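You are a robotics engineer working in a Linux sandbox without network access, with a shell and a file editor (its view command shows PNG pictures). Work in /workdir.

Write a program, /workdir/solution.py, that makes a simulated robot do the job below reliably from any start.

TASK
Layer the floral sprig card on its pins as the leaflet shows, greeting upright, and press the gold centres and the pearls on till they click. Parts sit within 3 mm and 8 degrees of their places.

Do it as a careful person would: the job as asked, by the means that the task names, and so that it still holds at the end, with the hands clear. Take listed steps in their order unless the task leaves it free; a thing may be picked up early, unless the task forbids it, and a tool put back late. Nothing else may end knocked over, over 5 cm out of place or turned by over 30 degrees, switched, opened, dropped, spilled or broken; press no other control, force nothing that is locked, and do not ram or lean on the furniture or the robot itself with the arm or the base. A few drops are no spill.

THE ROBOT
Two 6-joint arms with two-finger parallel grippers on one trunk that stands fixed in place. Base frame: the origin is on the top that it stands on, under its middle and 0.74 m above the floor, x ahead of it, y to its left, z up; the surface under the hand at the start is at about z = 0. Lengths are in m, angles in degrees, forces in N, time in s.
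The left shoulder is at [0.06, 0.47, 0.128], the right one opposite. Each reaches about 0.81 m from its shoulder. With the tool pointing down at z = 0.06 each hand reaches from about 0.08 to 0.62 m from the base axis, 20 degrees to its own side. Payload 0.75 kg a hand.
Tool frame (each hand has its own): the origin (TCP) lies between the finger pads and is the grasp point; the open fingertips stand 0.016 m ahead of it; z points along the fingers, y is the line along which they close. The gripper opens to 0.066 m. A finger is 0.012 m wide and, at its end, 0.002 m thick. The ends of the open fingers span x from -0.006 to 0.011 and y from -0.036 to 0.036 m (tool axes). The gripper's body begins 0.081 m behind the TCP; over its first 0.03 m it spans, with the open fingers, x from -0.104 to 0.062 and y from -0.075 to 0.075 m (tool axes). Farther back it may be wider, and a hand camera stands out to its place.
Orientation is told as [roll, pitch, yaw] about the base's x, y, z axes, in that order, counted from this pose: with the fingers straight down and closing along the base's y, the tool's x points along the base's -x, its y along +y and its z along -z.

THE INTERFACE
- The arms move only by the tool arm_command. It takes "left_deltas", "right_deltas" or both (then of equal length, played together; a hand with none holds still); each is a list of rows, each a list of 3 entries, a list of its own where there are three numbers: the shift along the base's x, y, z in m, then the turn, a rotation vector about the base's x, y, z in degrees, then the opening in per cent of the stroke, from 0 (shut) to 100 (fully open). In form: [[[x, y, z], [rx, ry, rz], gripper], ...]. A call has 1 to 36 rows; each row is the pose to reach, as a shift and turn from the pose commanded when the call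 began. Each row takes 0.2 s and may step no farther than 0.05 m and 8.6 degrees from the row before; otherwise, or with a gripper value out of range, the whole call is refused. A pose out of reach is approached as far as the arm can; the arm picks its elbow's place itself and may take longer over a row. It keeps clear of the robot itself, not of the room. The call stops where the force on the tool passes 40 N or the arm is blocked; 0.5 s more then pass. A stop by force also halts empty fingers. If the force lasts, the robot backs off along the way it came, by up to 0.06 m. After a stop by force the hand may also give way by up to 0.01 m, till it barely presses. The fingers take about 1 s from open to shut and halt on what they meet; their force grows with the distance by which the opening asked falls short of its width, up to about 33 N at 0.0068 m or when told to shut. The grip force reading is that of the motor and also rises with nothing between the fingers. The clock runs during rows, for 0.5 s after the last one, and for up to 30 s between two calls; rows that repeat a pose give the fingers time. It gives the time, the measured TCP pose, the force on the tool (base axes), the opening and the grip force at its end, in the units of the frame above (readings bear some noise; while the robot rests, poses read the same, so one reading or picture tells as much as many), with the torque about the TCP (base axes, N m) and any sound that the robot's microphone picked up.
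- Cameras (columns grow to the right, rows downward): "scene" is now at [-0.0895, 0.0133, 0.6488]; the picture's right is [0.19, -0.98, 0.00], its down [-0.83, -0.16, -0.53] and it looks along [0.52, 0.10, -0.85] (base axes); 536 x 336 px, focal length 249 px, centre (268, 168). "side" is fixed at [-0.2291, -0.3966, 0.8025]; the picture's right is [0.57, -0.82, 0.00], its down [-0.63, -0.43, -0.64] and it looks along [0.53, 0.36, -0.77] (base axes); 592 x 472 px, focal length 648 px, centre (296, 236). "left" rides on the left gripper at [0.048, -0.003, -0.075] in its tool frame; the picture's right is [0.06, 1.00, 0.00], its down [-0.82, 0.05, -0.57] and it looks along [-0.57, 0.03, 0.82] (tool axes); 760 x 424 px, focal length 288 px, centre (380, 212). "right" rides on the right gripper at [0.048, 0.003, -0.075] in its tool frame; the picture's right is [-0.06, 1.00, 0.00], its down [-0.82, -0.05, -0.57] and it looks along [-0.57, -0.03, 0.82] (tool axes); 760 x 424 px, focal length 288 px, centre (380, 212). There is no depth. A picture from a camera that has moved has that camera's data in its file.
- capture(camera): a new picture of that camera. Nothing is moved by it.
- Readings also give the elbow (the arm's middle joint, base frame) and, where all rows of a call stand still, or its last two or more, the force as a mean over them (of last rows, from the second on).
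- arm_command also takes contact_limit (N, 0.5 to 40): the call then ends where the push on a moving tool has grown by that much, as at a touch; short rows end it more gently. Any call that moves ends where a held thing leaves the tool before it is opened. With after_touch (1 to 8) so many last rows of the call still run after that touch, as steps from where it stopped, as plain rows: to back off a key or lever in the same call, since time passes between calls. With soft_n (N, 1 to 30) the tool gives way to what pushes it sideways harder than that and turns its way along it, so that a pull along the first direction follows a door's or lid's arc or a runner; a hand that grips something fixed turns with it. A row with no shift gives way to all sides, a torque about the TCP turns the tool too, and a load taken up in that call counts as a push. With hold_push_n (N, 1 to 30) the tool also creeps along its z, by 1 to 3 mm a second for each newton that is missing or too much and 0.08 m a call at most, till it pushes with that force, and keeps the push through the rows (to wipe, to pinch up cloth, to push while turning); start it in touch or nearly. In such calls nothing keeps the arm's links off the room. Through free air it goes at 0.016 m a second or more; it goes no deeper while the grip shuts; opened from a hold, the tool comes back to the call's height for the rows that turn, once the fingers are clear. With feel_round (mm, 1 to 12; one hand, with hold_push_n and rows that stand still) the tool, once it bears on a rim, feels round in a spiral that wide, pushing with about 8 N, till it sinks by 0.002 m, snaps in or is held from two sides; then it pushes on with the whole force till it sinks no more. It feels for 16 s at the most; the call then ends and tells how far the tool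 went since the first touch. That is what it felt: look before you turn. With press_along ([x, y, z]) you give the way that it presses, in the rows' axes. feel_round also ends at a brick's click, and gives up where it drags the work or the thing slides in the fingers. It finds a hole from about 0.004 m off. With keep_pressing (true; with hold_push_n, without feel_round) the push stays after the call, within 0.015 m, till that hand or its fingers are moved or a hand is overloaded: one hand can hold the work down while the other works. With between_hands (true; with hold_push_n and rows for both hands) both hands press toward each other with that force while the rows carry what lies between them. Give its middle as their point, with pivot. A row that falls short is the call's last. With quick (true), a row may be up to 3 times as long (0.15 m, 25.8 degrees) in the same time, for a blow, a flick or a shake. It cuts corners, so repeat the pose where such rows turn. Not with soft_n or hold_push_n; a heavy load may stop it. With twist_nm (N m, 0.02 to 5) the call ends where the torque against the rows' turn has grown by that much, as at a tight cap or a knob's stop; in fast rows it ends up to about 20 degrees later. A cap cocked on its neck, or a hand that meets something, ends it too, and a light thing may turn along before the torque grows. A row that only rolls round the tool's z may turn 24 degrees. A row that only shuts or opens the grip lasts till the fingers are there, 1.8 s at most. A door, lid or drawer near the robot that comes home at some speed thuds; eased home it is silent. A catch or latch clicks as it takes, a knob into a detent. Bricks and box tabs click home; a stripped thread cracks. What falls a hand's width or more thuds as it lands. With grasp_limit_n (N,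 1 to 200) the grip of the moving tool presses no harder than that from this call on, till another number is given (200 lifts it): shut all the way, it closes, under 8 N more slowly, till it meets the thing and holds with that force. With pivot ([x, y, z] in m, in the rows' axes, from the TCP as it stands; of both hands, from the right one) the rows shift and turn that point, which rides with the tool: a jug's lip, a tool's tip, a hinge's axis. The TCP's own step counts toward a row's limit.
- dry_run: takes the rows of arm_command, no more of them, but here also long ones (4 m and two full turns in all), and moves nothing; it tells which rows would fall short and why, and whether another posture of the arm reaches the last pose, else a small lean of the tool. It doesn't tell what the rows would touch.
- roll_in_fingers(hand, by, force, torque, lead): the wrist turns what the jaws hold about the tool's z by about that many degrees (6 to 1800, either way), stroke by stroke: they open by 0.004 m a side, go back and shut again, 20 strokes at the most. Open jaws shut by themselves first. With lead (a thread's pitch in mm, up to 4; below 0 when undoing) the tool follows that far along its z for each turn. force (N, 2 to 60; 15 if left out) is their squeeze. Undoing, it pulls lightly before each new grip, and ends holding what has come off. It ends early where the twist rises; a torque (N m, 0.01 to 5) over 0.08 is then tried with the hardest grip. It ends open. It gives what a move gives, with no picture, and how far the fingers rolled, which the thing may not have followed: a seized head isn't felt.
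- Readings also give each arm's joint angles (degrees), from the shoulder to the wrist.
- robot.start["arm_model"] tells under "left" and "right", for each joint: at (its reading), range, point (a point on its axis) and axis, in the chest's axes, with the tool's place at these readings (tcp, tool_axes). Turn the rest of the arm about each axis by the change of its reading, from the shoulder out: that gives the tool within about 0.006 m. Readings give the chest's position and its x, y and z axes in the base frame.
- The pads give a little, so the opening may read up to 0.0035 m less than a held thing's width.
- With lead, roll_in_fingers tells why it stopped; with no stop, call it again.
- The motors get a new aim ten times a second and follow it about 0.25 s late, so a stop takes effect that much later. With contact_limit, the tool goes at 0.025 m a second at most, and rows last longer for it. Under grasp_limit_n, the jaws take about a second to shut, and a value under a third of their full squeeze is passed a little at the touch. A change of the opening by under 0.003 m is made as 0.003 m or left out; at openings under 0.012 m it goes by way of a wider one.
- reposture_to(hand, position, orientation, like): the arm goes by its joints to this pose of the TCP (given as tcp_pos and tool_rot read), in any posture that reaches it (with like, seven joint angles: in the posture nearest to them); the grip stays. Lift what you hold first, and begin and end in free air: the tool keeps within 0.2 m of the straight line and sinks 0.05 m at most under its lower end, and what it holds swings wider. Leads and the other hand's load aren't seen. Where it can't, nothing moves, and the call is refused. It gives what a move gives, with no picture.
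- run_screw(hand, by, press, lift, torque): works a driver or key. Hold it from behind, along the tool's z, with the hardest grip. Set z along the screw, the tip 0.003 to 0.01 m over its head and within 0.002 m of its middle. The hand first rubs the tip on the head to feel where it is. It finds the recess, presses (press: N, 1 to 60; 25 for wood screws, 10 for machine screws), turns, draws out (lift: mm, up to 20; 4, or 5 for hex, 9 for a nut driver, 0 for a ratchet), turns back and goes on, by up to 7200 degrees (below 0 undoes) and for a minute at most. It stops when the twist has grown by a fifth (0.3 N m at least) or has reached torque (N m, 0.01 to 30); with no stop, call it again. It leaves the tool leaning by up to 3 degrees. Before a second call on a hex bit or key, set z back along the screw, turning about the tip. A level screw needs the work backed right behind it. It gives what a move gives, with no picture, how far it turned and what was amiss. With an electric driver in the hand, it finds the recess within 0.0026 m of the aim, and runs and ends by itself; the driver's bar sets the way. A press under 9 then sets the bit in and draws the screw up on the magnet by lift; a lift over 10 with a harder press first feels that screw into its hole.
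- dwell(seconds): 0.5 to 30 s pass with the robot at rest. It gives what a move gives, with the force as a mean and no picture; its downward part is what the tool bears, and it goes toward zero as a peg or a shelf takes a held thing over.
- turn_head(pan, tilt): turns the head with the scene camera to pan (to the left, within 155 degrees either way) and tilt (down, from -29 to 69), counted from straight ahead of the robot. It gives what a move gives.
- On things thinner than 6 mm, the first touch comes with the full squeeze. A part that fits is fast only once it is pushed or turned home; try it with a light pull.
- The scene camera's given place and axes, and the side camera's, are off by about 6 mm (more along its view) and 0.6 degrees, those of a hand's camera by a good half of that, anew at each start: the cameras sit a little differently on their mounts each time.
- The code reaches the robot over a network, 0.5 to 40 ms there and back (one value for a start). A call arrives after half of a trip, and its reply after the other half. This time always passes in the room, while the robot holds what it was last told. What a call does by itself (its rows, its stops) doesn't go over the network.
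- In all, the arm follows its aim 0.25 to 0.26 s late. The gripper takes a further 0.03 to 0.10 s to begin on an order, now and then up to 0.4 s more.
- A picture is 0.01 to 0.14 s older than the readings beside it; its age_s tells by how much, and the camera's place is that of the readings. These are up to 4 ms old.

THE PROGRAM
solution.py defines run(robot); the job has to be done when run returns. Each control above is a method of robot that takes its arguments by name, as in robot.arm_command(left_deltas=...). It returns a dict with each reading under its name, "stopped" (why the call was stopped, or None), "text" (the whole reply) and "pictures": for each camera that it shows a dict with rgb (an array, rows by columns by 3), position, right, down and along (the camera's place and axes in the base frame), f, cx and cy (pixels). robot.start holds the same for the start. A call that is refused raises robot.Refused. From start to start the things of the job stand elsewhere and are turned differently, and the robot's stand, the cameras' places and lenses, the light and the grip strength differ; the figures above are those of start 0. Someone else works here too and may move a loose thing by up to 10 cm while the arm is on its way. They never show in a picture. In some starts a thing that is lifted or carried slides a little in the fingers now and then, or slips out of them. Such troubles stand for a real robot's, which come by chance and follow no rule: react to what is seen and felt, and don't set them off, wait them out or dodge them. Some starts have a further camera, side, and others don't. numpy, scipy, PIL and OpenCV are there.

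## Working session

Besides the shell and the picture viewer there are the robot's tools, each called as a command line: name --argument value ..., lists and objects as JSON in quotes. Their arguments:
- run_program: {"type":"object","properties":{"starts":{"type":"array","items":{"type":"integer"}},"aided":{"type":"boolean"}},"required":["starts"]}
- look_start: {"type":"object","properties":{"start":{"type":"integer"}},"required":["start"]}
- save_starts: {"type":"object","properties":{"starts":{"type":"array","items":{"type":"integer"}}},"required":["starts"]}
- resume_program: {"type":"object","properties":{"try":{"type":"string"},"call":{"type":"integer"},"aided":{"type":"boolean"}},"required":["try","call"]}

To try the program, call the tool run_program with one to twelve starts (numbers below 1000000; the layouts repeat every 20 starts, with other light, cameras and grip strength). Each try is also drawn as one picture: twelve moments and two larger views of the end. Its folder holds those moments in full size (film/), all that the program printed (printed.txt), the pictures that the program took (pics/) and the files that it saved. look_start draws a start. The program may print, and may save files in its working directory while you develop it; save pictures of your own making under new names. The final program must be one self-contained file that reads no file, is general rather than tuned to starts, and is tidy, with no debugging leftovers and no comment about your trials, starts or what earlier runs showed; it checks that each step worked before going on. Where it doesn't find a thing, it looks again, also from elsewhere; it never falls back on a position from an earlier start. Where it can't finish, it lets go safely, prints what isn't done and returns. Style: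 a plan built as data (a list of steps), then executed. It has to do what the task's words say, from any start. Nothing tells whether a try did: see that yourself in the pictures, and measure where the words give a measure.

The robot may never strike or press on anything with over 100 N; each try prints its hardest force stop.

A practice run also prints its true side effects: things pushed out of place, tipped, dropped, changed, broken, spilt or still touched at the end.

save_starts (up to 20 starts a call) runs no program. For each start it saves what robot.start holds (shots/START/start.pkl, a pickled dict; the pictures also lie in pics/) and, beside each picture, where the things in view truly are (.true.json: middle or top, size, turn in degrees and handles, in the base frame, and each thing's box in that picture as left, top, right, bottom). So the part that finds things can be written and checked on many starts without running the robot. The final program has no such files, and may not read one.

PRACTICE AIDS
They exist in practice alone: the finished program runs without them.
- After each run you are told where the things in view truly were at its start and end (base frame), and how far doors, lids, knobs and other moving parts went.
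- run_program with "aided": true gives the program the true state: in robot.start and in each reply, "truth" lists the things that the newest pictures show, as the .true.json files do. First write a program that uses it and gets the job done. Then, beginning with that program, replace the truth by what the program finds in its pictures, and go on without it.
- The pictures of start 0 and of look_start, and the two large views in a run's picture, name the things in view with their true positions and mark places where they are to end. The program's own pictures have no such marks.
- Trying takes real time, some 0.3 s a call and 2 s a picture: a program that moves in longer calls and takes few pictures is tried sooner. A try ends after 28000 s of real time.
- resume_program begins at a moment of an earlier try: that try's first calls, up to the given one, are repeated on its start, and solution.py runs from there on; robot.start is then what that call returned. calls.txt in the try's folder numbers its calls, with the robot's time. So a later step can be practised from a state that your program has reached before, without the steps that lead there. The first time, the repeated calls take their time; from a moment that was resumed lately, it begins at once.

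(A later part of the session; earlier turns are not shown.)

```bash
cd /workdir; cat src/g_parts.py
```

```text
# ---------------------------------------------------------------- taking and threading the small parts

AIMS = 0.7 * np.array([(0, 0), (0, 0), (0, 1), (0, -1), (1, 0), (-1, 0)])   # tried in turn after misses


@dataclass
class Hold:
    """How a kind of part is held."""
    yaws: tuple         # of the hand on the part, in degrees
    height: float       # of the fingertips above the part's underside
    force: float
    squeeze: float      # how far the fingers may close beyond the part's width
    play: float         # how far it may slide in the fingers before it is taken anew
    depth: float = 6.5  # how far below the pins' tips it is let go
    soft: bool = False
    shifts: tuple = (0,)    # where along its length it may be taken


def symmetries(thing):
    """The turns that leave the thing looking the same."""
    period = 2 * np.pi if thing.shape.printed else max(thing.shape.period, 20 * DEG)
    return [pose(rot=turn(z=angle)) for angle in np.arange(round(2 * np.pi / period)) * period]


def obstacles_round(bench, thing, where):
    """Points of what the fingers might meet when they hold the thing there."""
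    points = np.vstack([bench.fixtures, *(apply(other.pose, other.shape.points) for other in bench.known(thing))])
    return points[np.linalg.norm((points - where[:3, 3])[:, :2], axis=1) > 8]


def choose_grasp(bench, step, thing):
    """The arm, the hand's pose on the thing, and the thing's width there.

    A toppled cap is taken at a slant, from which the hand can turn it far enough to stand.
    """
    turns, release, best = symmetries(thing), step.release(thing), (np.inf,)
    here, there = (obstacles_round(bench, thing, where) for where in (thing.pose, release))
    leans = (-60, 48) if thing.toppled else (0, 6, -6, 12, -12, 18, -18)
    for shift, lean, yaw, arm in product(step.hold.shifts, leans, np.multiply(step.hold.yaws, DEG), bench.arms.values()):
        drawback = abs(lean) / 20 + abs(shift) / 8
        if drawback >= best[0]:
            continue
        middle, width = thing.shape.span(np.array([shift, 0, step.hold.height]), yaw)
        grasp = down(middle, yaw) @ pose(rot=turn(y=lean * DEG)) @ pose((0, 0, 2.5 * thing.toppled))
        hands = [thing.pose @ t @ grasp for t in turns]
        picks = [arm.strain(hand, width + 14, here) + 2 * step.tried(hand) for hand in hands]
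        places = [0] if thing.toppled else [arm.strain(release @ t @ grasp, width + 8, there) for t in turns]
        cost = min(picks) + min(places) + drawback
        if cost < best[0]:
            best = cost, arm, turns[np.argmin(picks)] @ grasp, width
    if len(best) == 1:
        raise Trouble('it is out of reach')
    return best[1:]


def choose_target(bench, step, arm):
    """The held thing's target, turned by its symmetry to suit the hand."""
    release = step.release(arm.held)
    there = obstacles_round(bench, arm.held, release)
    return step.target(arm.held) @ min(
        symmetries(arm.held), key=lambda t: arm.strain(release @ t @ inverse(arm.grip), arm.opening + 9, there))


def find_again(bench, arm, thing):
    """Looks at a thing that the hand has come for, which may have been moved meanwhile."""
    view, before = bench.look(arm), thing.pose
    if not bench.examine(view, thing, 25):
        thing.lose(thing.pose[:3, 3])
        raise Trouble('it is not where it was')
    if np.linalg.norm(difference(thing.pose, before)[3:]) > 20 * DEG:
        raise Trouble('it has been turned')
    return view


def reach_round(arm, goal):
    """Lowers the open fingers round a thing, unless they come down on something."""
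    nearest = np.inf
    for attempt in range(4):
        if arm.settle(goal, (0.9, 1, 2, 2), tries=1):
            return
        nearest = min(nearest, np.linalg.norm((arm.hand - goal)[:3, 3]))
        if attempt and nearest > 4:
            arm.leads = arm.sure_leads = Arm.LEADS      # what a blocked arm learns is wrong
            raise Trouble('something is in the way')


def pick(bench, step, thing):
    """Takes the thing from where it lies. Returns the arm that holds it."""
    hold = step.hold
    arm, grasp, width = choose_grasp(bench, step, thing)

    def goal():
        hand = thing.pose @ grasp
        return raised(hand, max(0, bench.floor(hand[:3, 3]) + 0.2 + 4.85 * abs(hand[2, 0]) - hand[2, 3]))

    bench.make_way(arm)
    arm.carry(raised(goal(), 35), 60)
    view = find_again(bench, arm, thing)
    if thing.shape.printed and ink_skew(view, thing) < -0.15:
        thing.pose = thing.pose @ pose(rot=turn(z=np.pi))
        raise Trouble('it lies the other way round')
    arm.fingers(width + 14)
    arm.travel(raised(goal(), 5))
    if not bench.look(arm).matches[thing].good(0.35):
        raise Trouble('it is not where it was')
    step.grasps += (goal(),)
    reach_round(arm, goal())
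    arm.squeeze(hold.force, width - hold.squeeze)
    if not width - hold.squeeze + (-3 if hold.soft else 1) < arm.opening < width + 4:
        raise Trouble('the fingers missed it')
    arm.squash, arm.origin = min(1, (arm.opening + 0.8) / width) if hold.soft else 1, arm.hand
    arm.note_grip(replace(thing, doubt=spread(0.8, 0.4, 2, 2) + thing.doubt))
    arm.grip[1, 3] = inverse(grasp)[1, 3]
    arm.grip_doubt[1, :] = arm.grip_doubt[:, 1] = np.eye(6)[1] * (0.8 if hold.soft else 0.2) ** 2
    if not arm.lift(max(8, step.top + 4 - thing.pose[2, 3]) if bench.floor(thing.pose[:3, 3]) > MAT_TOP else 8):
        raise Trouble('it would not come up')
    bench.take(arm, thing)
    arm.travel(raised(arm.hand, 20))
    check_grip(bench, arm)
    return arm


def set_down(bench, arm):
    """Lays the held thing on a bare spot of the mat, as level as the hand can hold it."""
    thing = arm.held
    lean = np.arctan2(arm.grip[0, 2], -arm.grip[2, 2])
    grasp = inverse(arm.grip) @ pose(rot=turn(y=np.clip(lean, *LEANS) - lean))
    height = 1.5 + max(0, 4.85 * abs(grasp[2, 0]) - grasp[2, 3])
    taken = np.vstack([bench.fixtures, bench.card.footprint() * 1.1, *(other.footprint() for other in bench.known())])
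    tree, fingers = cKDTree(taken[:, :2]), [(x, y * (arm.opening / 2 + 8), 0) for x in (-6, 6) for y in (-1, 1)]
    points = np.vstack([apply(inverse(thing.pose), thing.footprint()), apply(grasp, fingers)])

    def drawback(spot):
        room = tree.query(apply(spot, points)[:, :2], distance_upper_bound=20)[0].min()
        return np.linalg.norm((spot - arm.hand)[:2, 3]) / 150 + 4 * ramp(room, 20, 5) if room > 5 else np.inf

    spots = [pose((x, y, MAT_TOP), turn(z=yaw * 45 * DEG)) for x, y, yaw in product(range(-260, 261, 10), range(-55, 146, 10), range(8))]
    costs, best = np.array([drawback(spot) for spot in spots]), (np.inf, None)
    for k in np.argsort(costs):
        if costs[k] >= best[0]:
            break
        cost = costs[k] + arm.strain(raised(spots[k], height) @ grasp, arm.opening + 9, taken)
        best = (cost, spots[k]) if cost < best[0] else best
    spot = best[1]
    if spot is None:
        raise Trouble('there is no room to set it down')
    arm.carry(raised(spot, height + 8) @ grasp)
    check_grip(bench, arm)
    arm.settle(raised(spot, height) @ grasp, (3, 1, 3, 5), tries=4, stride=4)
    thing.lose(spot[:3, 3])
    let_go(arm)


def fetch(bench, step, thing):
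    """Brings the thing over its pins. Returns the arm that holds it and the thing's target."""
    arm = next((arm for arm in bench.arms.values() if arm.held is thing), None) or pick(bench, step, thing)
    if well_held(arm, step.hold):
        target = choose_target(bench, step, arm)
        arm.carry(hand_for(arm, target, step.top + 8))
        check_grip(bench, arm)
        if well_held(arm, step.hold):
            return arm, target
    set_down(bench, arm)
    raise Trouble('it has to be taken anew')


def well_held(arm, hold):
    """Whether the grip will do: the thing has not slid far, is nearly level, and has not missed its pins often."""
    slide = difference(inverse(arm.grip), inverse(arm.first_grip))
    return abs(slide[2]) < hold.play and np.hypot(*slide[:2]) < 2 * hold.play and arm.grip[2, 2] < -0.87 and arm.misses < 3


def still_held(arm, view):
    """Whether the thing shows in the fingers or keeps them apart."""
    return view.matches[arm.held].good(0.35) or arm.opening > arm.asked + 2.5


def check_grip(bench, arm, touched=False):
    view = bench.look(arm, touched=touched)
    if not still_held(arm, view):
        raise Trouble('it is not in the fingers')
    arm.held.note_place(arm.hand[:3, 3])
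    return view


def hand_for(arm, target, height):
    """The hand's pose that has the held thing over its target, with its underside at that height."""
    return raised(target, height - target[2, 3]) @ inverse(arm.grip)


def astray(arm, target):
    """How far the held thing's worst hole is from its pin, and the height of its highest hole."""
    holes = arm.held.shape.holes
    now = apply(arm.hand @ arm.grip, holes)
    return np.linalg.norm((now - apply(target, holes))[:, :2], axis=1).max(), now[:, 2].max()


def aim(bench, arm, step, target):
    """Holds the thing just above its pins. Returns the target that it is aimed at."""
    target = nudged(target, np.r_[AIMS[step.misses % len(AIMS)], 0, 0, 0, 0])
    lever = max(np.linalg.norm(arm.held.shape.holes, axis=1).max(), 6)
    for attempt in range(6):
        before, point, entry = arm.q, arm.grip[:3, 3], hand_for(arm, target, step.top - 1)
        above = np.clip(apply(arm.hand, point)[2] - step.top + 1, 3.5, 5.5)
        tolerance = (0.35 if attempt else 0.8, 1.3, min(2, 60 / lever), 14 / lever)
        met = arm.settle(arm.swung(entry, above, point), tolerance, point, tries=6)
        if attempt and met and abs(arm.q - before).max() < 0.35 * DEG:
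            break
        bench.check_bearings(arm, check_grip(bench, arm))
    return target


def enter(bench, arm, step, target):
    """Lowers the held thing on its pins. Returns whether it went on them."""
    holes = arm.held.shape.holes
    first = apply(arm.grip, holes)[:, 2]
    depth = max(4.5, step.hold.depth - max(0, step.hold.height - inverse(arm.grip)[2, 3]))
    for goal in (4.5, *np.arange(depth, depth + 5, 1.5)):
        arm.swing(step.top - goal - astray(arm, target)[1], arm.grip[:3, 3])
        check_grip(bench, arm, touched=True)
        off, height = astray(arm, target)
        if height < step.top - depth + 1.3 or np.max(first - apply(arm.grip, holes)[:, 2]) > 1.5:
            break
    return height < step.top - 3 and off < 3


def let_go(arm):
    arm.held = None
    arm.fingers(arm.opening + 9)
    arm.lift(6)
    arm.travel(raised(arm.hand, 25))
    arm.fingers(60)


def sits_right(thing, target):
    x, y, z = (thing.pose - target)[:3, 3]
    yaw = wrapped(heading(thing.pose) - heading(target), thing.shape.period)
    return np.hypot(x, y) < 2.5 and abs(z) < 3.5 and abs(yaw) < 5 * DEG and thing.pose[2, 2] > np.cos(12 * DEG)


def verify(bench, arm, thing, target):
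    """Looks whether the thing that was let go lies in its place. Returns the picture that shows it."""
    bench.rough.add(thing)
    for shift in (0, 25):
        if shift:
            arm.travel(arm.hand @ pose((-shift, 0, -shift)))
        view = bench.look(arm)
        if thing not in bench.rough or bench.examine(view, thing, 0):
            break
    else:
        thing.lose(target[:3, 3])
        raise Trouble('it is not on its pins')
    if not sits_right(thing, target):
        raise Trouble('it sits askew')
    return view


def thread(bench, step, thing):
    """Takes a part and leaves it on its pins. Returns the arm that did so and the part's target."""
    arm, target = fetch(bench, step, thing)
    aimed, arm.clicked = aim(bench, arm, step, target), False
    try:
        if not enter(bench, arm, step, aimed):
            step.misses, arm.misses = step.misses + 1, arm.misses + 1
            raise Trouble('it missed its pins')
    except Trouble:
        if not arm.clicked:     # a cap that snaps on is reported as having left the fingers
            raise
    thing.pose, thing.doubt, thing.slack = target, spread(0.5, 1.5, 3, 3), (1.5, 3)
    thing.placed, thing.fast = True, arm.clicked
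    let_go(arm)
    return arm, target


def point_at(bench, thing, spot):
    """Sets the shut fingers of the handier arm 3 mm above a spot on the thing. Returns the arm."""
    arm, goal = bench.handiest(spot, obstacles_round(bench, thing, pose(spot)))
    bench.make_way(arm)
    arm.carry(raised(goal, 12), 30)
    view = bench.look(arm)
    if thing is not bench.panel:        # which hides the card
        bench.check_bearings(arm, view)
    arm.fingers(0)
    arm.settle(arm.swung(goal, 3, np.zeros(3)), (0.8, 1.5, 2, 10))
    return arm


def draw_back(arm):
    arm.push(arm.q, 0)
    arm.lift(6)
    arm.travel(raised(arm.hand, 20), opening=60)


def hangs(step, thing):
    """Whether a part with several holes is on its pins, and has yet to be helped down them."""
    holes, pins = (apply(where, thing.shape.holes)[:, :2] for where in (thing.pose, step.target(thing)))
    return thing.placed and len(pins) > 1 and step.presses < 2 and cKDTree(pins).query(holes)[0].max() < 6


def ease_down(bench, step, thing):
    """Nudges a part down beside the highest of its holes. Returns the arm that did so."""
    holes = apply(thing.pose, thing.shape.holes)
    second, first = holes[np.argsort(holes[:, 2])[-2:]]
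    spot = np.r_[(first + 16 * unit(second - first))[:2], step.top + thing.shape.top]
    arm = point_at(bench, thing, spot)
    step.presses += 1
    low = raised(arm.hand, step.seat + thing.shape.top + 2.5 - arm.hand[2, 3])
    arm.settle(low, (2, 1.5, 3, 5), stride=3.5, shake=False)
    draw_back(arm)
    thing.pose, thing.doubt = step.target(thing), spread(0.5, *thing.slack, 1)
    return arm


def lay(bench, step, thing):
    """Lays a cut-out on its pins, unless it has fallen into place."""
    if sits_right(thing, step.target(thing)) and not thing.shape.printed:
        thing.placed = True
    elif hangs(step, thing):
        verify(bench, ease_down(bench, step, thing), thing, step.target(thing))
    else:
        arm, target = thread(bench, step, thing)
        verify(bench, arm, thing, target)


def press_home(bench, step, thing):
    """Presses ever harder on a cap with the shut fingers, till it clicks."""
    top = apply(step.target(thing), (0, 0, thing.shape.top))
    arm = point_at(bench, thing, top)
    arm.clicked = False
    arm.swing(top[2] - 1 - arm.hand[2, 3], np.zeros(3))
    start = arm.q
    for force in (8, 16, 22, 27, 32):
        if not arm.clicked:
            with suppress(Trouble):
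                arm.push(start, force)
    thing.fast, felt = arm.clicked, arm.hand[2, 3] > top[2] - 2.5
    draw_back(arm)
    if not thing.fast:
        step.presses += 1
        if not felt or step.presses % 3 == 0:
            thing.lose(top)
        raise Trouble('it did not click')


def press_on(bench, step, thing):
    """Sets a cap on its pin and presses it home."""
    if not thing.placed:
        thread(bench, step, thing)
    if not thing.fast:
        press_home(bench, step, thing)
```

```bash
cd /workdir; cat src/c_vision.py; cat dev/harness.py; cat dev/build.sh dev/res.sh dev/all.py dev/sq2.py dev/off.py
```

```text
# ---------------------------------------------------------------- pictures

# Lowest and highest hue in degrees, and least and full strength, of the log colours.
HUES = {'pink': (-8, 40, 0.12, 0.7), 'orange': (-60, -35, 0.12, 0.95), 'yellow': (-95, -66, 0.12, 1.15),
        'gold': (-95, -52, 0.42, 1.15), 'green': (-155, -108, 0.12, 0.6)}


def log_colour(rgb):
    """Log red over green, log blue over green and log brightness."""
    logs = np.log(np.float32(rgb) + 6)
    return np.stack([logs[..., 0] - logs[..., 1], logs[..., 2] - logs[..., 1], logs.mean(-1)], -1)


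def grey_of(rgb):
    """The colour that the grey things have in this picture."""
    colours = log_colour(cv2.GaussianBlur(rgb, (0, 0), 1))[::2, ::2].reshape(-1, 3)
    colours = colours[colours[:, 2] > 4.4]
    grey = np.array([0, 0.06, 0])
    for radius in (0.15, 0.07, 0.04, 0.04):
        grey = np.median(colours[np.hypot(*(colours - grey).T[:2]) < radius], axis=0)
    return np.float32(grey)


def hue_match(colour, seen, slack=0):
    low, high = HUES[colour][:2]
    hue = np.arctan2(seen[..., 1], seen[..., 0]) / DEG
    return ramp(hue + slack, low - 5, low + 5) * ramp(hue - slack, high + 5, high - 5)


def rim_match(colour, inside, outside):
    """How much two colours look like the two sides of the rim of a thing of that colour (0 to 1)."""
    strength, lighter = np.hypot(inside[..., 0], inside[..., 1]), inside[..., 2] - outside[..., 2]
    beside = np.hypot(outside[..., 0], outside[..., 1])
    if colour == 'ink':
        return ramp((inside - outside) @ [1, -1, 0], 0.05, 0.12) * ramp(beside, 0.25, 0.15)
    if colour == 'dark':
        return ramp(lighter, -0.25, -0.55)
    if colour == 'navy':
        return ramp(lighter, -0.12, -0.3) * ramp(inside[..., 1] - inside[..., 0], 0, 0.08)
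    if colour == 'white':
        return ramp(strength, 0.28, 0.18) * np.maximum(ramp(lighter, 0.06, 0.18), ramp(beside, 0.1, 0.3))
    if colour == 'pearl':
        jump = np.hypot((inside - outside) @ [1, -1, 0] / 0.08, lighter / 0.4)
        return ramp(strength, 0.4, 0.28) * ramp(inside @ [1, -1, 0], -0.02, 0.04) * ramp(jump, 0.45, 1)
    if colour == 'grey':
        return ramp(strength, 0.2, 0.1) * ramp(outside[..., 0] - outside[..., 1], 0.12, 0.25)
    contrast = 0.55 * ramp(np.linalg.norm(inside - outside, axis=-1), 0.05, 0.16)
    if colour == 'gold':        # it mirrors what lies beside it, but for the blue
        on_yellow = ramp(outside[..., 1], -0.6, -0.8)
        ends = np.maximum((1 - on_yellow) * ramp((outside - inside)[..., 1], 0.08, 0.25), on_yellow * contrast)
        return ramp(inside[..., 1], -0.15, -0.4) * ramp(inside[..., 0], 0, 0.12) * ends
    kept = np.sum(inside[..., :2] * outside[..., :2], axis=-1) / (strength ** 2 + 1e-6)
    return hue_match(colour, inside, 8) * ramp(strength - HUES[colour][2], 0, 0.13) * np.maximum(ramp(kept, 0.8, 0.55), contrast)


def sample(image, px):
    return cv2.remap(image, np.float32(px[..., 0]), np.float32(px[..., 1]), cv2.INTER_LINEAR)


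def fill(mask, px, value=1):
    cv2.fillPoly(mask, [np.int32(np.clip(px, -3e4, 3e4) * 16)], value, shift=4)


class View:
    """One picture, with the pose of its camera as far as it is known."""

    def __init__(self, picture, grey, camera):
        self.rgb = np.float32(picture['rgb'])
        self.colours = log_colour(cv2.GaussianBlur(self.rgb, (0, 0), 0.7)) - grey
        self.camera, self.matches = camera, defaultdict(Match)
        self.focal, self.centre = picture['f'], np.array([picture['cx'], picture['cy']]) - 0.5
        self.free = np.pad(np.ones(np.subtract(self.rgb.shape[:2], 2), np.float32), 1)

    def balance(self, points):
        """Makes the colour that most of these points have the grey one. Returns the change."""
        px = self.project(points)[None]
        seen = sample(self.colours, px)[sample(self.free, px) > 0.5]
        change = np.median(seen, axis=0) if len(seen) > 40 else np.zeros(3, np.float32)
        self.colours -= change
        return change

    def project(self, points):
        local = apply(inverse(self.camera), points)
        return self.centre + self.focal * local[:, :2] / np.maximum(local[:, 2:], 5)

    def plan(self, where, xs, ys):
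        """The colours on a grid in the level plane of that pose, and where they are in plain view."""
        grid = np.stack(np.meshgrid(xs, ys), -1)
        px = self.project(apply(where, at_height(grid.reshape(-1, 2), 0))).reshape(grid.shape)
        return sample(self.colours, px), sample(self.free, px)

    def on_level(self, px, z):
        """Where the rays through these pixels meet the height z."""
        rays = at_height((np.atleast_2d(px) - self.centre) / self.focal, 1) @ self.camera[:3, :3].T
        return self.camera[:3, 3] + rays * (z - self.camera[2, 3]) / np.minimum(rays[:, 2:], -0.02)

    def eye(self, where):
        return apply(inverse(where), self.camera[:3, 3])

    def cover(self, shape, where):
        return self.project(apply(where, shape.cover(self.eye(where))))

    def share(self, thing):
        """How much of the thing's outline is in plain view."""
        return sample(self.free, self.cover(thing.shape, thing.pose)[None]).mean()

    def without(self, things):
        """This view with the things blanked out."""
        view = copy(self)
        view.free = self.free.copy()
        for thing in things:
            fill(view.free, self.cover(thing.shape, thing.pose), 0)
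        return view

    def distance(self, thing):
        return np.linalg.norm((thing.pose - self.camera)[:3, 3])

    def hide_fingers(self, hand, opening):
        rows, columns = self.free.shape
        for side in Fingers(max(opening - 0.6, 0)).sides:
            knee, *tip, back = self.project(apply(hand, side))
            outward = np.sign(knee[0] - tip[0][0])
            knee = knee + 0.6 * (knee - tip[0])
            border = knee + [outward * columns, -40]
            far = back + 8 * (back - tip[-1])
            fill(self.free, np.array([border, knee, *tip, far, [border[0], 9 * rows]]), 0)

    def find_edges(self, px, normals, colour, reach, free):
        """For each pixel, how far along its normal the colour ends, and whether it does."""
        steps = np.arange(-reach - 3, reach + 4)
        lines = px[:, None] + steps[None, :, None] * normals[:, None]
        seen, clear = sample(self.colours, lines), sample(free, lines)

        def shifted(values, k):
            return values[:, 3 + k:len(steps) - 3 + k]

        score = np.minimum(np.minimum(shifted(clear, -3), shifted(clear, 3)), shifted(clear, 0))
        for k in (2, 3):
            score = np.minimum(score, rim_match(colour, shifted(seen, -k), shifted(seen, k)))
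        slope = np.linalg.norm(shifted(seen, 1) - shifted(seen, -1), axis=-1)
        score = score * (0.3 + 0.7 * slope / (np.max(slope * (score > 0.3), axis=1, keepdims=True) + 1e-6))
        best = np.argmax(score * (1 - 0.5 * abs(steps[3:-3]) / (reach + 1)), axis=1)
        found = score[np.arange(len(best)), best] > 0.25
        offsets = steps[3:-3][best].astype(float)
        for _ in range(2):
            profile = sample(self.rgb, px[:, None] + (offsets[:, None] + np.linspace(-3, 3, 13))[..., None] * normals[:, None])
            outside = profile[:, -2:].mean(1)
            jump = profile[:, :2].mean(1) - outside
            key = jump - 0.6 * jump.mean(1, keepdims=True) * (colour in (*HUES, 'ink', 'pearl'))
            share = np.einsum('nkc,nc->nk', profile - outside[:, None], key) / (np.sum(jump * key, 1)[:, None] + 1e-6)
            offsets += np.clip(0.5 * np.clip(share[:, 1:-1], -0.3, 1.3).sum(1) - 2.75, -1.5, 1.5)
        return offsets, found & (np.linalg.norm(jump, axis=1) > 15)

    def outline(self, shape, where):
        """Points of a shape's outline, with their pixels and the outward normals there."""
        points, ways = shape.outline(self.eye(where))
        px = self.project(apply(where, points))
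        return points, px, unit(self.project(apply(where, points + 0.1 * ways)) - px) @ [[0, 1], [-1, 0]]

    def rim_shares(self, thing, where, shifts):
        """For each shift of that pose, how much of the thing's outline would lie on rims of its colour."""
        points, _, normals = self.outline(thing.shape, where)
        some = np.linspace(0, len(points), 35, endpoint=False).astype(int)
        px = self.project((shifts[:, None] + apply(where, points[some])).reshape(-1, 3)).reshape(len(shifts), -1, 2)
        sides = (sample(self.colours, px + side * normals[some]) for side in (-2.5, 2.5))
        return np.mean(rim_match(thing.colour, *sides) * sample(self.free, px), axis=1)

    def trace(self, thing, reach, free):
        """Points of the thing's outline that show, each with the pixel and normal of the edge found there."""
        points, px, normals = self.outline(thing.shape, thing.pose)
        depth = apply(inverse(self.camera) @ thing.pose, points)[:, 2]
        shown = (sample(free, px[None])[0] > 0.5) & (depth > 20)
        points, px, normals = points[shown], px[shown], normals[shown]
        if not shown.any():
            return points, px, px, 0
        offsets, found = self.find_edges(px, normals, thing.colour, reach, free)
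        return points[found], (px + offsets[:, None] * normals)[found], normals[found], shown.sum()

    def misfit(self, where, points, px, normals):
        """Pixels from the outline to its edges, and their change with a shift of each point."""
        world = apply(where, points)
        local = apply(inverse(self.camera), world)
        slopes = np.c_[normals, -np.sum(normals * local[:, :2], 1) / local[:, 2]] * self.focal / local[:, 2:]
        return np.sum((px - self.project(world)) * normals, 1), slopes @ self.camera[:3, :3].T, world


@dataclass
class Match:
    """How well a thing's outline lies on the edges of a picture."""
    shown: int = 0
    hits: int = 0

    def good(self, share=0.5, least=12):
        return self.hits >= max(least, share * self.shown)


def reaches_for(pixels):
    """How far to look for edges in each round of a fit."""
    return [reach for reach in (40, 28, 20, 14, 10, 7, 5, 3, 3) if reach <= max(pixels, 5)]


def align(view, things, camera_doubt, pivot, reaches):
    """Fits the camera and the things to the picture, each as far as its doubt allows.

    The camera's doubt is that of a twist about the pivot. Returns the twist
    that was made, the doubt that is left of it, and each thing's match.
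    """
    mount = inverse(pose(pivot)) @ view.camera
    priors = [pose(pivot)] + [thing.pose for thing in things]
    weights = [np.linalg.inv(d + 1e-12 * np.eye(6)) for d in [camera_doubt] + [thing.doubt for thing in things]]
    twists = np.zeros((len(priors), 6))
    matches = {thing: Match() for thing in things}
    for reach in reaches:
        free, traces = view.free.copy(), {}
        for thing in sorted(things, key=lambda t: -t.summit):
            traces[thing] = view.trace(thing, reach, free)
            fill(free, view.cover(thing.shape, thing.pose), 0)
        scale = max(0.45, (reach - 1.5) / 3.5)
        for _ in range(3):
            normal, pull = np.zeros((twists.size, twists.size)), np.zeros(twists.size)
            for k, weight in enumerate(weights):
                normal[6 * k:6 * k + 6, 6 * k:6 * k + 6] = weight
                pull[6 * k:6 * k + 6] = -weight @ twists[k]
            for k, thing in enumerate(things, 1):
                errors, slopes, world = view.misfit(thing.pose, *traces[thing][:3])
                halo = thing.shape.halo
                uneven = errors - np.clip(np.median(errors) if len(errors) else 0, -halo, halo)
                matches[thing] = Match(traces[thing][3], int(np.sum(abs(uneven) < 1.0)))
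                rows = np.c_[-slopes, -np.cross(world - pivot - twists[0, :3], slopes),
                             slopes, np.cross(world - thing.pose[:3, 3], slopes)]
                trust = 0.4 / (scale ** 2 + uneven ** 2)
                weighted = trust[:, None] * (rows - trust @ rows * halo ** 2 / (1 + halo ** 2 * trust.sum()))
                index = np.r_[:6, 6 * k:6 * k + 6]
                normal[np.ix_(index, index)] += rows.T @ weighted
                pull[index] += errors @ weighted
            doubts = np.linalg.inv(normal)
            twists += (doubts @ pull).reshape(-1, 6)
            view.camera = nudged(priors[0], twists[0]) @ mount
            for k, thing in enumerate(things, 1):
                thing.pose = nudged(priors[k], twists[k])
    for k, thing in enumerate(things, 1):
        thing.doubt = doubts[6 * k:6 * k + 6, 6 * k:6 * k + 6]
    return twists[0], doubts[:6, :6], matches


def fit(view, thing, pixels):
    """Fits one thing to a picture whose camera is known, from so many pixels away. Returns its match."""
    return align(view, [thing], spread(0, 0, 0, 0), np.zeros(3), reaches_for(pixels))[2][thing]


def fit_all(views, thing, pixels):
    """Fits one thing to several pictures. Returns the least share of its outline that one of them shows."""
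    doubt = thing.doubt
    for reach in reaches_for(pixels):
        thing.doubt = doubt
        matches = [align(view, [thing], spread(0, 0, 0, 0), np.zeros(3), [reach])[2][thing] for view in views]
    wholes = [len(view.outline(thing.shape, thing.pose)[0]) for view in views]
    return min(match.hits / max(match.shown, 0.8 * whole) for match, whole in zip(matches, wholes))


def likely_poses(views, thing, middle, others, leaning):
    """The poses near the middle, up to 21 mm above it, in which the thing best suits the pictures."""
    if thing.shape.radius > 40:
        spots = [spot(view, thing, middle, 60, middle[2] + rise + 8 * leaning, others)[1] for view in views for rise in (0, 12)]
        return [where for where in spots if where is not None]
    across = np.arange(-36, 37, 2 if leaning else 1.5)
    shifts, found = np.array(list(product(across, across, np.arange(0, 22, 3.5)))), []
    for twin in (other for other in others if other.shape is thing.shape):
        shifts = shifts[np.linalg.norm((middle + shifts - twin.pose[:3, 3])[:, :2], axis=1) > 9]
    for rest in thing.shape.rests(leaning):
        where = pose(middle) @ rest
        shares = sum(view.rim_shares(thing, where, shifts) for view in views)
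        found.append((shares.max(), pose(shifts[shares.argmax()]) @ where))
    return [where for _, where in sorted(found, key=lambda pair: -pair[0])[:8]]


def evidence(colour, seen, free):
    """How much each point of a top view has that colour."""
    strength = np.hypot(seen[..., 0], seen[..., 1])
    if colour in HUES:
        return hue_match(colour, seen) * ramp(strength + 0.08, *HUES[colour][2:])
    plain = (strength < 0.08) & (free > 0)
    level = np.median(seen[plain, 2]) if plain.any() else 0
    plain = np.float32(plain & (abs(seen[..., 2] - level) < 0.2))
    level += cv2.GaussianBlur(plain * (seen[..., 2] - level), (0, 0), 15) / (cv2.GaussianBlur(plain, (0, 0), 15) + 0.01)
    if colour == 'pearl':
        return ramp(seen @ [1, -1, 0], 0.01, 0.09) * ramp(strength, 0.21, 0.14) * ramp(seen[..., 2] - level, -0.5, -0.2)
< truncated lines 289-295 >
...f the thing's area in the picture has its colour."""
    inside = np.zeros_like(view.free)
    fill(inside, view.cover(thing.shape, thing.pose))
    inside *= view.free
    return np.sum(evidence(thing.colour, view.colours, view.free) * inside) / (inside.sum() + 1)


def spot(view, thing, middle, radius, height, others=(), yaw=0, play=np.pi):
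    """Seeks the thing lying level within the radius of that middle. Returns a score (0 to 1) and its pose."""
    size = thing.shape.radius
    cell = max(0.5, size / 40, np.max(radius) / 220)
    level, pad = height + 0.7 * thing.shape.top, int((size + 12) / cell)
    half = np.int32(np.broadcast_to(radius, 2) / cell)
    grid = np.stack(np.meshgrid(*(np.arange(-h - pad, h + pad + 1) for h in half)), -1) * cell + middle[:2]
    px = view.project(at_height(grid.reshape(-1, 2), level)).reshape(grid.shape)
    taken = np.zeros_like(view.free)
    for other in others:
        fill(taken, view.cover(other.shape, other.pose))
    free, vacant = sample(view.free, px), 1 - sample(cv2.dilate(taken, np.ones((3, 3))), px)
    shows = np.float32(evidence(thing.colour, sample(view.colours, px), free * vacant) * free * vacant)
    unprinted = np.hypot(*np.mgrid[-pad:pad + 1, -pad:pad + 1]) * cell >= thing.shape.printed
    band = cv2.getStructuringElement(cv2.MORPH_ELLIPSE, (2 * int(max(4 / cell, 2)) + 1,) * 2)
    play, best = min(play, thing.shape.period / 2), (0, None)
    for turned in np.arange(-play, play, min(3 / size, 0.12)):
        where = pose([*middle[:2], height], turn(z=yaw + turned))
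        inside = np.zeros((2 * pad + 1,) * 2, np.float32)
        fill(inside, (view.on_level(view.cover(thing.shape, where), level) - where[:3, 3])[:, :2] / cell + pad)
        own, around = inside * unprinted, cv2.dilate(inside, band) - inside
        scores = cv2.matchTemplate(shows, own / own.sum() - 0.8 * around / around.sum(), cv2.TM_CCORR)
        _, score, _, place = cv2.minMaxLoc(scores)
        if score > best[0]:
            best = (score, nudged(where, np.r_[(place - half) * cell, 0, 0, 0, 0]))
    return best


def ink_skew(view, thing):
    """Above 0 where the print's tall letters point to the thing's top, below 0 where it is upside down."""
    heights = np.arange(-7, 7.1, 0.25)
    seen, free = view.plan(raised(thing.pose, thing.shape.top), np.arange(-28, 28, 0.4), heights)
    light = seen[:, free.min(axis=0) > 0.5, 2]
    if light.shape[1] < 20:
        return 0
    dark, bright = np.percentile(light, (25, 95))
    ink = ramp(light, (dark + bright) / 2, bright).sum(axis=1) + 1e-6
    heights -= np.average(heights, weights=ink)
    return np.average(heights ** 3, weights=ink) / np.average(heights ** 2, weights=ink) ** 1.5


def printed_ring(view):
    """The ring that is printed on the laid panel, as a thing to take bearings from."""
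    view = view.without(Thing('pin', 'gold', cap_shape(3.5, top, 1), 0, pose((x, y, 1))) for x, y, top in PINS.values())
    level, corner = pose((0, 0, PANEL_TOP)), np.array([-70, -52])
    warmth = cv2.GaussianBlur(view.plan(level, *(np.arange(c, -c, 0.5) for c in corner))[0] @ [1, -1, 0], (0, 0), 1.2)
    rims = cv2.findContours(np.uint8(warmth > np.percentile(warmth, 35) + 0.11), cv2.RETR_LIST, cv2.CHAIN_APPROX_NONE)[0]
    edges = [along_edges(at_height(corner + rim[::-4, 0] / 2, 0), 2.2) for rim in rims if len(rim) > 100]
    if not edges:
        return None
    ring = Thing('ring', 'ink', Ink(*map(np.vstack, zip(*edges))), PANEL_TOP, level, spread(0.15, 0.1, 0.1, 0.15), placed=True)
    _, px, normals, _ = view.trace(ring, 3, view.free)
    points, onward = (view.on_level(p, PANEL_TOP) - level[:3, 3] for p in (px, px + normals @ [[0, -1], [1, 0]]))
    return replace(ring, shape=Ink(points, unit(onward - points))) if len(points) > 40 else None

# ---- dev harness
import pickle, time, os
np.set_printoptions(precision=2, suppress=True, linewidth=220, legacy='1.25')
VERBOSE = True
def tilt(t): return np.arccos(np.clip(t[2, 2], -1, 1))
import builtins, re
LOG = open('log.txt', 'w', buffering=1)
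def print(*a):
    builtins.print(*a, file=LOG); line = ' '.join(map(str, a))
    if re.match(r'[a-zG][a-z A-Z()]*: |Traceback|calls|DROP', line) and not line.endswith(': done'): builtins.print(line[:1500 if 'Traceback' in line else 70])
class Rec:
    def __init__(s, robot): s.r = robot; s.start = robot.start; s.Refused = robot.Refused; s.n = 0; s.npic = 0; s.looks = []; s.truth = None; s.moves = []; s.wr = []
    def __getattr__(s, k):
        if k.startswith('__'): raise AttributeError(k)
        f = getattr(s.r, k)
        def g(**kw):
            out = f(**kw); s.n += 1
            if k == 'capture': s.pic = out['pictures'][kw['camera']]; s.truth = out.get('truth'); s.npic += 1
            else:
                s.last = out
                extra = [l for l in out['text'].split('\n') if not l.startswith(('left_', 'right_', 'chest', 'head', 'clock', 'stops so far', 'right joints', 'left joints'))]
                if extra: print('   call', s.n, extra)
            return out
        return g
def ringdump(b): return b.ring and ((b.ring.shape.points, b.ring.shape.ways), b.ring.pose, b.ring.doubt)
_look = Bench.look
def look(b, arm, *a, **k):
    r = b.robot
    st = dict(side=arm.side, hand=arm.hand, doubt=arm.doubt(), mount=arm.mount, grey=arm.grey, opening=arm.opening, held=arm.held and arm.held.name, squash=arm.squash, grip=arm.grip, grip_doubt=arm.grip_doubt,
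              things={n: (t.pose, t.doubt, t.placed, t.slack) for n, t in b.things.items()}, rough=[t.name for t in b.rough], q=arm.q, other={s: (o.hand, o.held and o.held.name, o.grip, o.opening) for s, o in b.arms.items()})
    st['ring'] = ringdump(b)
    v = _look(b, arm, *a, **k)
    st.update(call=r.n, pic={**r.pic, 'rgb': cv2.imencode('.png', r.pic['rgb'])[1]}, truth=r.truth, after=arm.hand, grip_after=arm.grip, things_after={n: t.pose for n, t in b.things.items()}); r.looks.append(st)
    e = difference(arm.hand, st['hand']); st['other_after'] = {s: (o.hand, o.held and o.held.name, o.grip, o.opening) for s, o in b.arms.items()}; h = a[0] if a else arm
    if VERBOSE: print(f'  look {len(r.looks)-1} call {r.n} {arm.side[0]} at', arm.hand[:3, 3].round(), 'innov', e[:3], 'hits', sum(m.hits for m in v.matches.values()), '/', sum(m.shown for m in v.matches.values()),
        *(('grip', h.grip[:3, 3], 'is', (h.hand @ h.grip)[:3, 3], Rotation.from_matrix((h.hand @ h.grip)[:3, :3]).as_euler('xyz', degrees=True).round(1), v.matches[h.held].hits, v.matches[h.held].shown) if h.held and h.held in v.matches else ()))
    return v
Bench.look = look
_read = Arm.read
def read(a, reply):
    _read(a, reply); a.pinch = reply[f'{a.side}_finger_force']; a.force = a.from_base[:3, :3] @ reply[f'{a.side}_contact_force']
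Arm.read = read
_send = Arm.send
def send(a, orders, *x, **k):
    q0 = a.q; o0 = a.order; out = _send(a, orders, *x, **k)
    a.robot.moves.append((a.robot.n, a.side, len(orders), q0, o0, a.q, a.order, a.leads.mean(0), a.hand, a.force, a.opening)); return out
Arm.send = send
_settle = Arm.settle
def settle(a, goal, tol, *x, **k):
    n = len(a.robot.moves); pt = np.array(k.get('point', x[0] if x else (0, 0, 0)), float); e0 = apply(goal, pt) - apply(a.hand, pt); ok = _settle(a, goal, tol, *x, **k)
    E = np.array([e0] + [apply(goal, pt) - apply(m[8], pt) for m in a.robot.moves[n:]])
    if VERBOSE: print('  settle', ok, 'xy', np.hypot(E[:, 0], E[:, 1]).round(1), 'z', E[:, 2].round(1), 'rot', (difference(goal, a.hand)[3:] / DEG).round(1), 'F', a.force.round())
    return ok
Arm.settle = settle
STATE = dict(k=0, step=None, b=None)
def checkpoint(b):
    r = b.robot; st = STATE['step']
    open(f'ck_{r.n}.pkl', 'wb').write(pickle.dumps(dict(dump(b), k=STATE['k'], thing=st and st.thing and st.thing.name, misses=st and st.misses, base=getattr(b, 'true_base', None))))
    print('CHECKPOINT', r.n, 'step', STATE['k'], 'clock', r.last.get('clock'))
def dump(b):
    return dict(ring=ringdump(b), bench={k: v for k, v in vars(b).items() if isinstance(v, (np.ndarray, int, float, str))}, things={n: {k: v for k, v in vars(t).items() if k != 'shape'} for n, t in b.things.items()}, rough=[t.name for t in b.rough],
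        arms={s: {**{k: v for k, v in vars(a).items() if k not in ('robot', 'chain', 'errors', 'held')}, 'held': a.held and a.held.name, 'errors': vars(a.errors), 'chain': vars(a.chain)} for s, a in b.arms.items()})
def restore(r, path):
    d = pickle.load(open(path, 'rb')); b = Bench.__new__(Bench); vars(b).update(d['bench']); b.robot = r; b.things = kit(); b.card, b.mat, b.panel = b.things['card'], b.things['mat'], b.things['panel']
    for n, t in d['things'].items():
        if n in b.things: vars(b.things[n]).update({k: v for k, v in t.items() if k not in ('name', 'colour', 'rest')})
    b.ring = d.get('ring') and Thing('ring', 'ink', Ink(*d['ring'][0]), PANEL_TOP, *d['ring'][1:], placed=True)
    b.rough = {b.things[n] for n in d['rough']}; b.arms = {}
    for s, x in d['arms'].items():
        a = b.arms[s] = Arm.__new__(Arm); a.adrift = True; vars(a).update(x); a.robot = r; a.held = x['held'] and b.things[x['held']]
        a.errors = Errors(); vars(a.errors).update(x['errors']); a.chain = Chain.__new__(Chain); vars(a.chain).update(x['chain'])
    return b, d
def tr(b, name):
    r = b.robot; out = []
    if getattr(b, 'true_base', None) is None: return out
    name = {'leaves': 'leaf', 'centre': 'gold'}.get(name, name)
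    for t in r.truth or []:
        if name in t['name']: out.append((apply(b.true_base, 1e3 * np.array(t['centre'])).round(1).tolist(), round(t['yaw'] + 90, 1), t['tilt'], t['foot_top_z']))
    return out
_carry_out = carry_out
def carry_out(b, step):
    STATE.update(step=step, b=b); r = b.robot
    if getattr(b, 'true_base', None) is None and r.start.get('truth') and STATE['k'] == 0:
        p = [t for t in r.start['truth'] if t['name'] == 'inked panel'][0]['centre']; b.true_base = pose((1e3*p[1]-230, -(1e3*p[0]+10), 0), turn(z=90*DEG))
    if STATE['k'] == 0: print('map', {n: None if t.pose is None else t.pose[:2, 3].round().tolist() for n, t in b.things.items()}, 'rough', [t.name for t in b.rough])
    checkpoint(b); _carry_out(b, step); t = step.thing
    print('PLACED', t.name, (difference(t.pose, step.target(t))[:3]).round(1), round(wrapped(heading(t.pose) - step.angle * DEG, t.shape.period) / DEG, 1), 'truth', tr(b, step.part)); STATE['k'] += 1; STATE['step'] = None
_regroup = regroup
def regroup(b, arm):
    if arm.side == 'left': print('  TROUBLE truth', tr(b, STATE['step'].part)); checkpoint(b)
    _regroup(b, arm)
    if arm.side == 'right': checkpoint(b)
_choose_grasp = choose_grasp
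def choose_grasp(b, s, t):
    out = _choose_grasp(b, s, t); print(' grasp', t.name, out[0].side, 'at', t.pose[:3, 3].round(1), 'yaw', round(heading(t.pose @ out[1] @ pose(rot=np.diag([1, -1, -1]))) / DEG), 'lean', round(180 - tilt(out[1]) / DEG), 'width', round(out[2], 1)); return out
_squeeze = Arm.squeeze
def squeeze(a, *x): _squeeze(a, *x); print('  squeezed', x, 'opening', round(a.opening, 1), 'pinch', a.pinch)
Arm.squeeze = squeeze
_push = Arm.push
def push(a, start, force):
    try: _push(a, start, force)
    finally: print('  push', force, a.hand[:3, 3], (difference(a.hand, a.truly(start)[0])[3:] / DEG).round(1), a.force, a.clicked)
Arm.push = push
_examine = Bench.examine
def examine(b, v, t, radius):
    p = t.pose; ok = _examine(b, v, t, radius)
    print('   examine', t.name, ok, v.matches[t].hits, v.matches[t].shown, 'moved', (t.pose - p)[:3, 3].round(1), 'to', t.pose[:3, 3].round(1), Rotation.from_matrix(t.pose[:3, :3]).as_euler('xyz', degrees=True).round(1)); return ok
Bench.examine = examine
_locate = Bench.locate
def locate(b, t, place):
    t0 = time.process_time(); ok = _locate(b, t, place)
    print('   locate', t.name, np.round(place), ok, *((t.pose[:3, 3].round(1), 'up', t.pose[:3, 2].round(2), 'yaw', round(heading(t.pose) / DEG), t.slack) if ok else ()), 'truth', tr(b, STATE['step'].part), 'cpu', round(time.process_time() - t0)); b.robot.looks[-1]['locate'] = (t.name, place)
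    return ok
Bench.locate = locate
real_run = run
def resume(r, run_name, call):
    b, d = restore(r, f'/workdir/runs/{run_name}/ck_{call}.pkl'); r.n = call; r.last = r.start; STATE['k'] = d['k']
    steps = [replace(s) for s in PLAN[d['k']:]]; steps[0].thing = d['thing'] and b.things[d['thing']]; steps[0].misses = d.get('misses') or 0; STATE['step'] = steps[0]
    return b, steps
def go_on(b, steps):
    try:
        for s in steps: carry_out(b, s)
    finally: leave(b)
def run(robot):
    r = Rec(robot); t0 = time.time()
    try: main(r)
    except Exception:
        import traceback; print(traceback.format_exc()[-1500:])
    finally:
        pickle.dump((r.looks, r.moves), open('data.pkl', 'wb')); print('calls', r.n, 'pics', r.npic, 'real', round(time.time() - t0), 'cpu', round(time.process_time()))
#!/bin/bash
# build.sh [main file]: dev build with the harness; with no argument, the final program
cd /workdir
if [ -n "$1" ]; then cat src/[a-z]_*.py dev/harness.py dev/$1 > solution.py; else cat src/[a-z]_*.py > solution.py; fi
python3 -m py_compile solution.py
#!/bin/bash
# res.sh RUN CALL [number of steps]
cd /workdir; echo "def main(r):
    b, steps = resume(r, '$1', $2); go_on(b, steps[:${3:-99}])" > dev/res.py; dev/build.sh res.py
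def main(r): real_run(r)
OUT = []
def sweep(a, force, opening):
    w = opening + HOLD.squeeze; out = []
    for f, s in PLANS:
        stop = ''
        try: a.send([a.eased()] * 4, w - s, grasp_limit_n=f)
        except Trouble: stop = 'S'
        h = a.robot.last.get('heard'); out.append(f'{stop}{w - a.opening:.1f},{a.pinch:.0f}' + (str(h) if h else ''))
    OUT.append(' '.join(out))
    try: a.fingers(w + 10)
    except Trouble: pass
    a.travel(raised(a.hand, 30)); a.fingers(60)
    raise Trouble('x')
Arm.squeeze = sweep
_cg = choose_grasp
def choose_grasp(b, s, t):
    arm, g, w = _cg(b, s, t); return arm, g @ VAR, w
def var(name):
    k, v = name[0], float(name[1:])
    return pose(np.eye(3)['xyz'.index(k)] * v) if k in 'xyz' else pose(rot=turn(*np.eye(3)['rlw'.index(k)] * v * DEG))
def main(r):
    global HOLD, PLANS, VAR, NAME
    b, steps = resume(r, '030_start37', 211)
    for k, PLANS, names in SERIES:
        s = steps[k]; HOLD = s.hold; t = part_for(b, s); OUT.clear()
        for NAME in names.split():
            VAR = var(NAME)
            try: pick(b, s, t)
            except Trouble as e: pass
            if OUT and 'crack' in OUT[-1]: break
        builtins.print(t.name, ' | '.join(OUT))
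SERIES = [(3, [(1.5, 3.5)] * 4 + [(4, 3.5)], 'x0 ' * 20), (3, [(12, 3.5)] * 2, 'x0 ' * 15)]
exec(open('/workdir/dev/show.py').read().split("if __name__")[0])
_h=open('/workdir/dev/harness.py').read()
exec(_h[_h.index('def restore'):_h.index('def tr(')])
def ck(run,call): return restore(None,f'/workdir/runs/{run}/ck_{call}.pkl')[0]
```

```bash
cd /workdir; cp -r src /tmp/src_v8; cat /tmp/ed.py; ls runs | tail -30; grep -n "out of reach\|meet the robot" -r runs/*/log.txt | cut -c1-260 | awk -F: '{c[$1]++; if (c[$1]<=2) print}' | head -40
```

```text
def sub(f,a,b):
    f='/workdir/'+f; s=open(f).read(); assert s.count(a)==1,(f,a,s.count(a)); open(f,'w').write(s.replace(a,b))
def between(f,a,b,new):
    f='/workdir/'+f; s=open(f).read(); assert s.count(a)==1,(f,a,s.count(a)); i=s.index(a); j=s.index(b,i) if b else len(s); open(f,'w').write(s[:i]+new+s[j:])
030_start38
030_start39
030_start40
030_start41
030_start42
030_start43
030_start44
030_start45
030_start46
030_start47
030_start48
031_start37
032_start37
033_start37
034_start37
035_start37
036_start48
037_start48
038_start49
038_start50
038_start51
038_start52
038_start53
038_start54
038_start55
038_start56
038_start57
038_start62
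038_start64
038_start67
runs/030_start42/log.txt:399:pearl (left pin): it is out of reach
runs/030_start42/log.txt:403:pearl (left pin): it is out of reach
runs/038_start49/log.txt:420:   call 638 ["right hand out of reach, approached as far as the arm can: row 25 (row 25: the arm would meet the robot's body; short by 0.01 m and 0.0 degrees)"]
runs/038_start49/log.txt:422:   call 641 ["right hand out of reach, approached as far as the arm can: row 2 (row 2: the arm would meet the robot's body; short by 0.009 m and 2.0 degrees)"]
```

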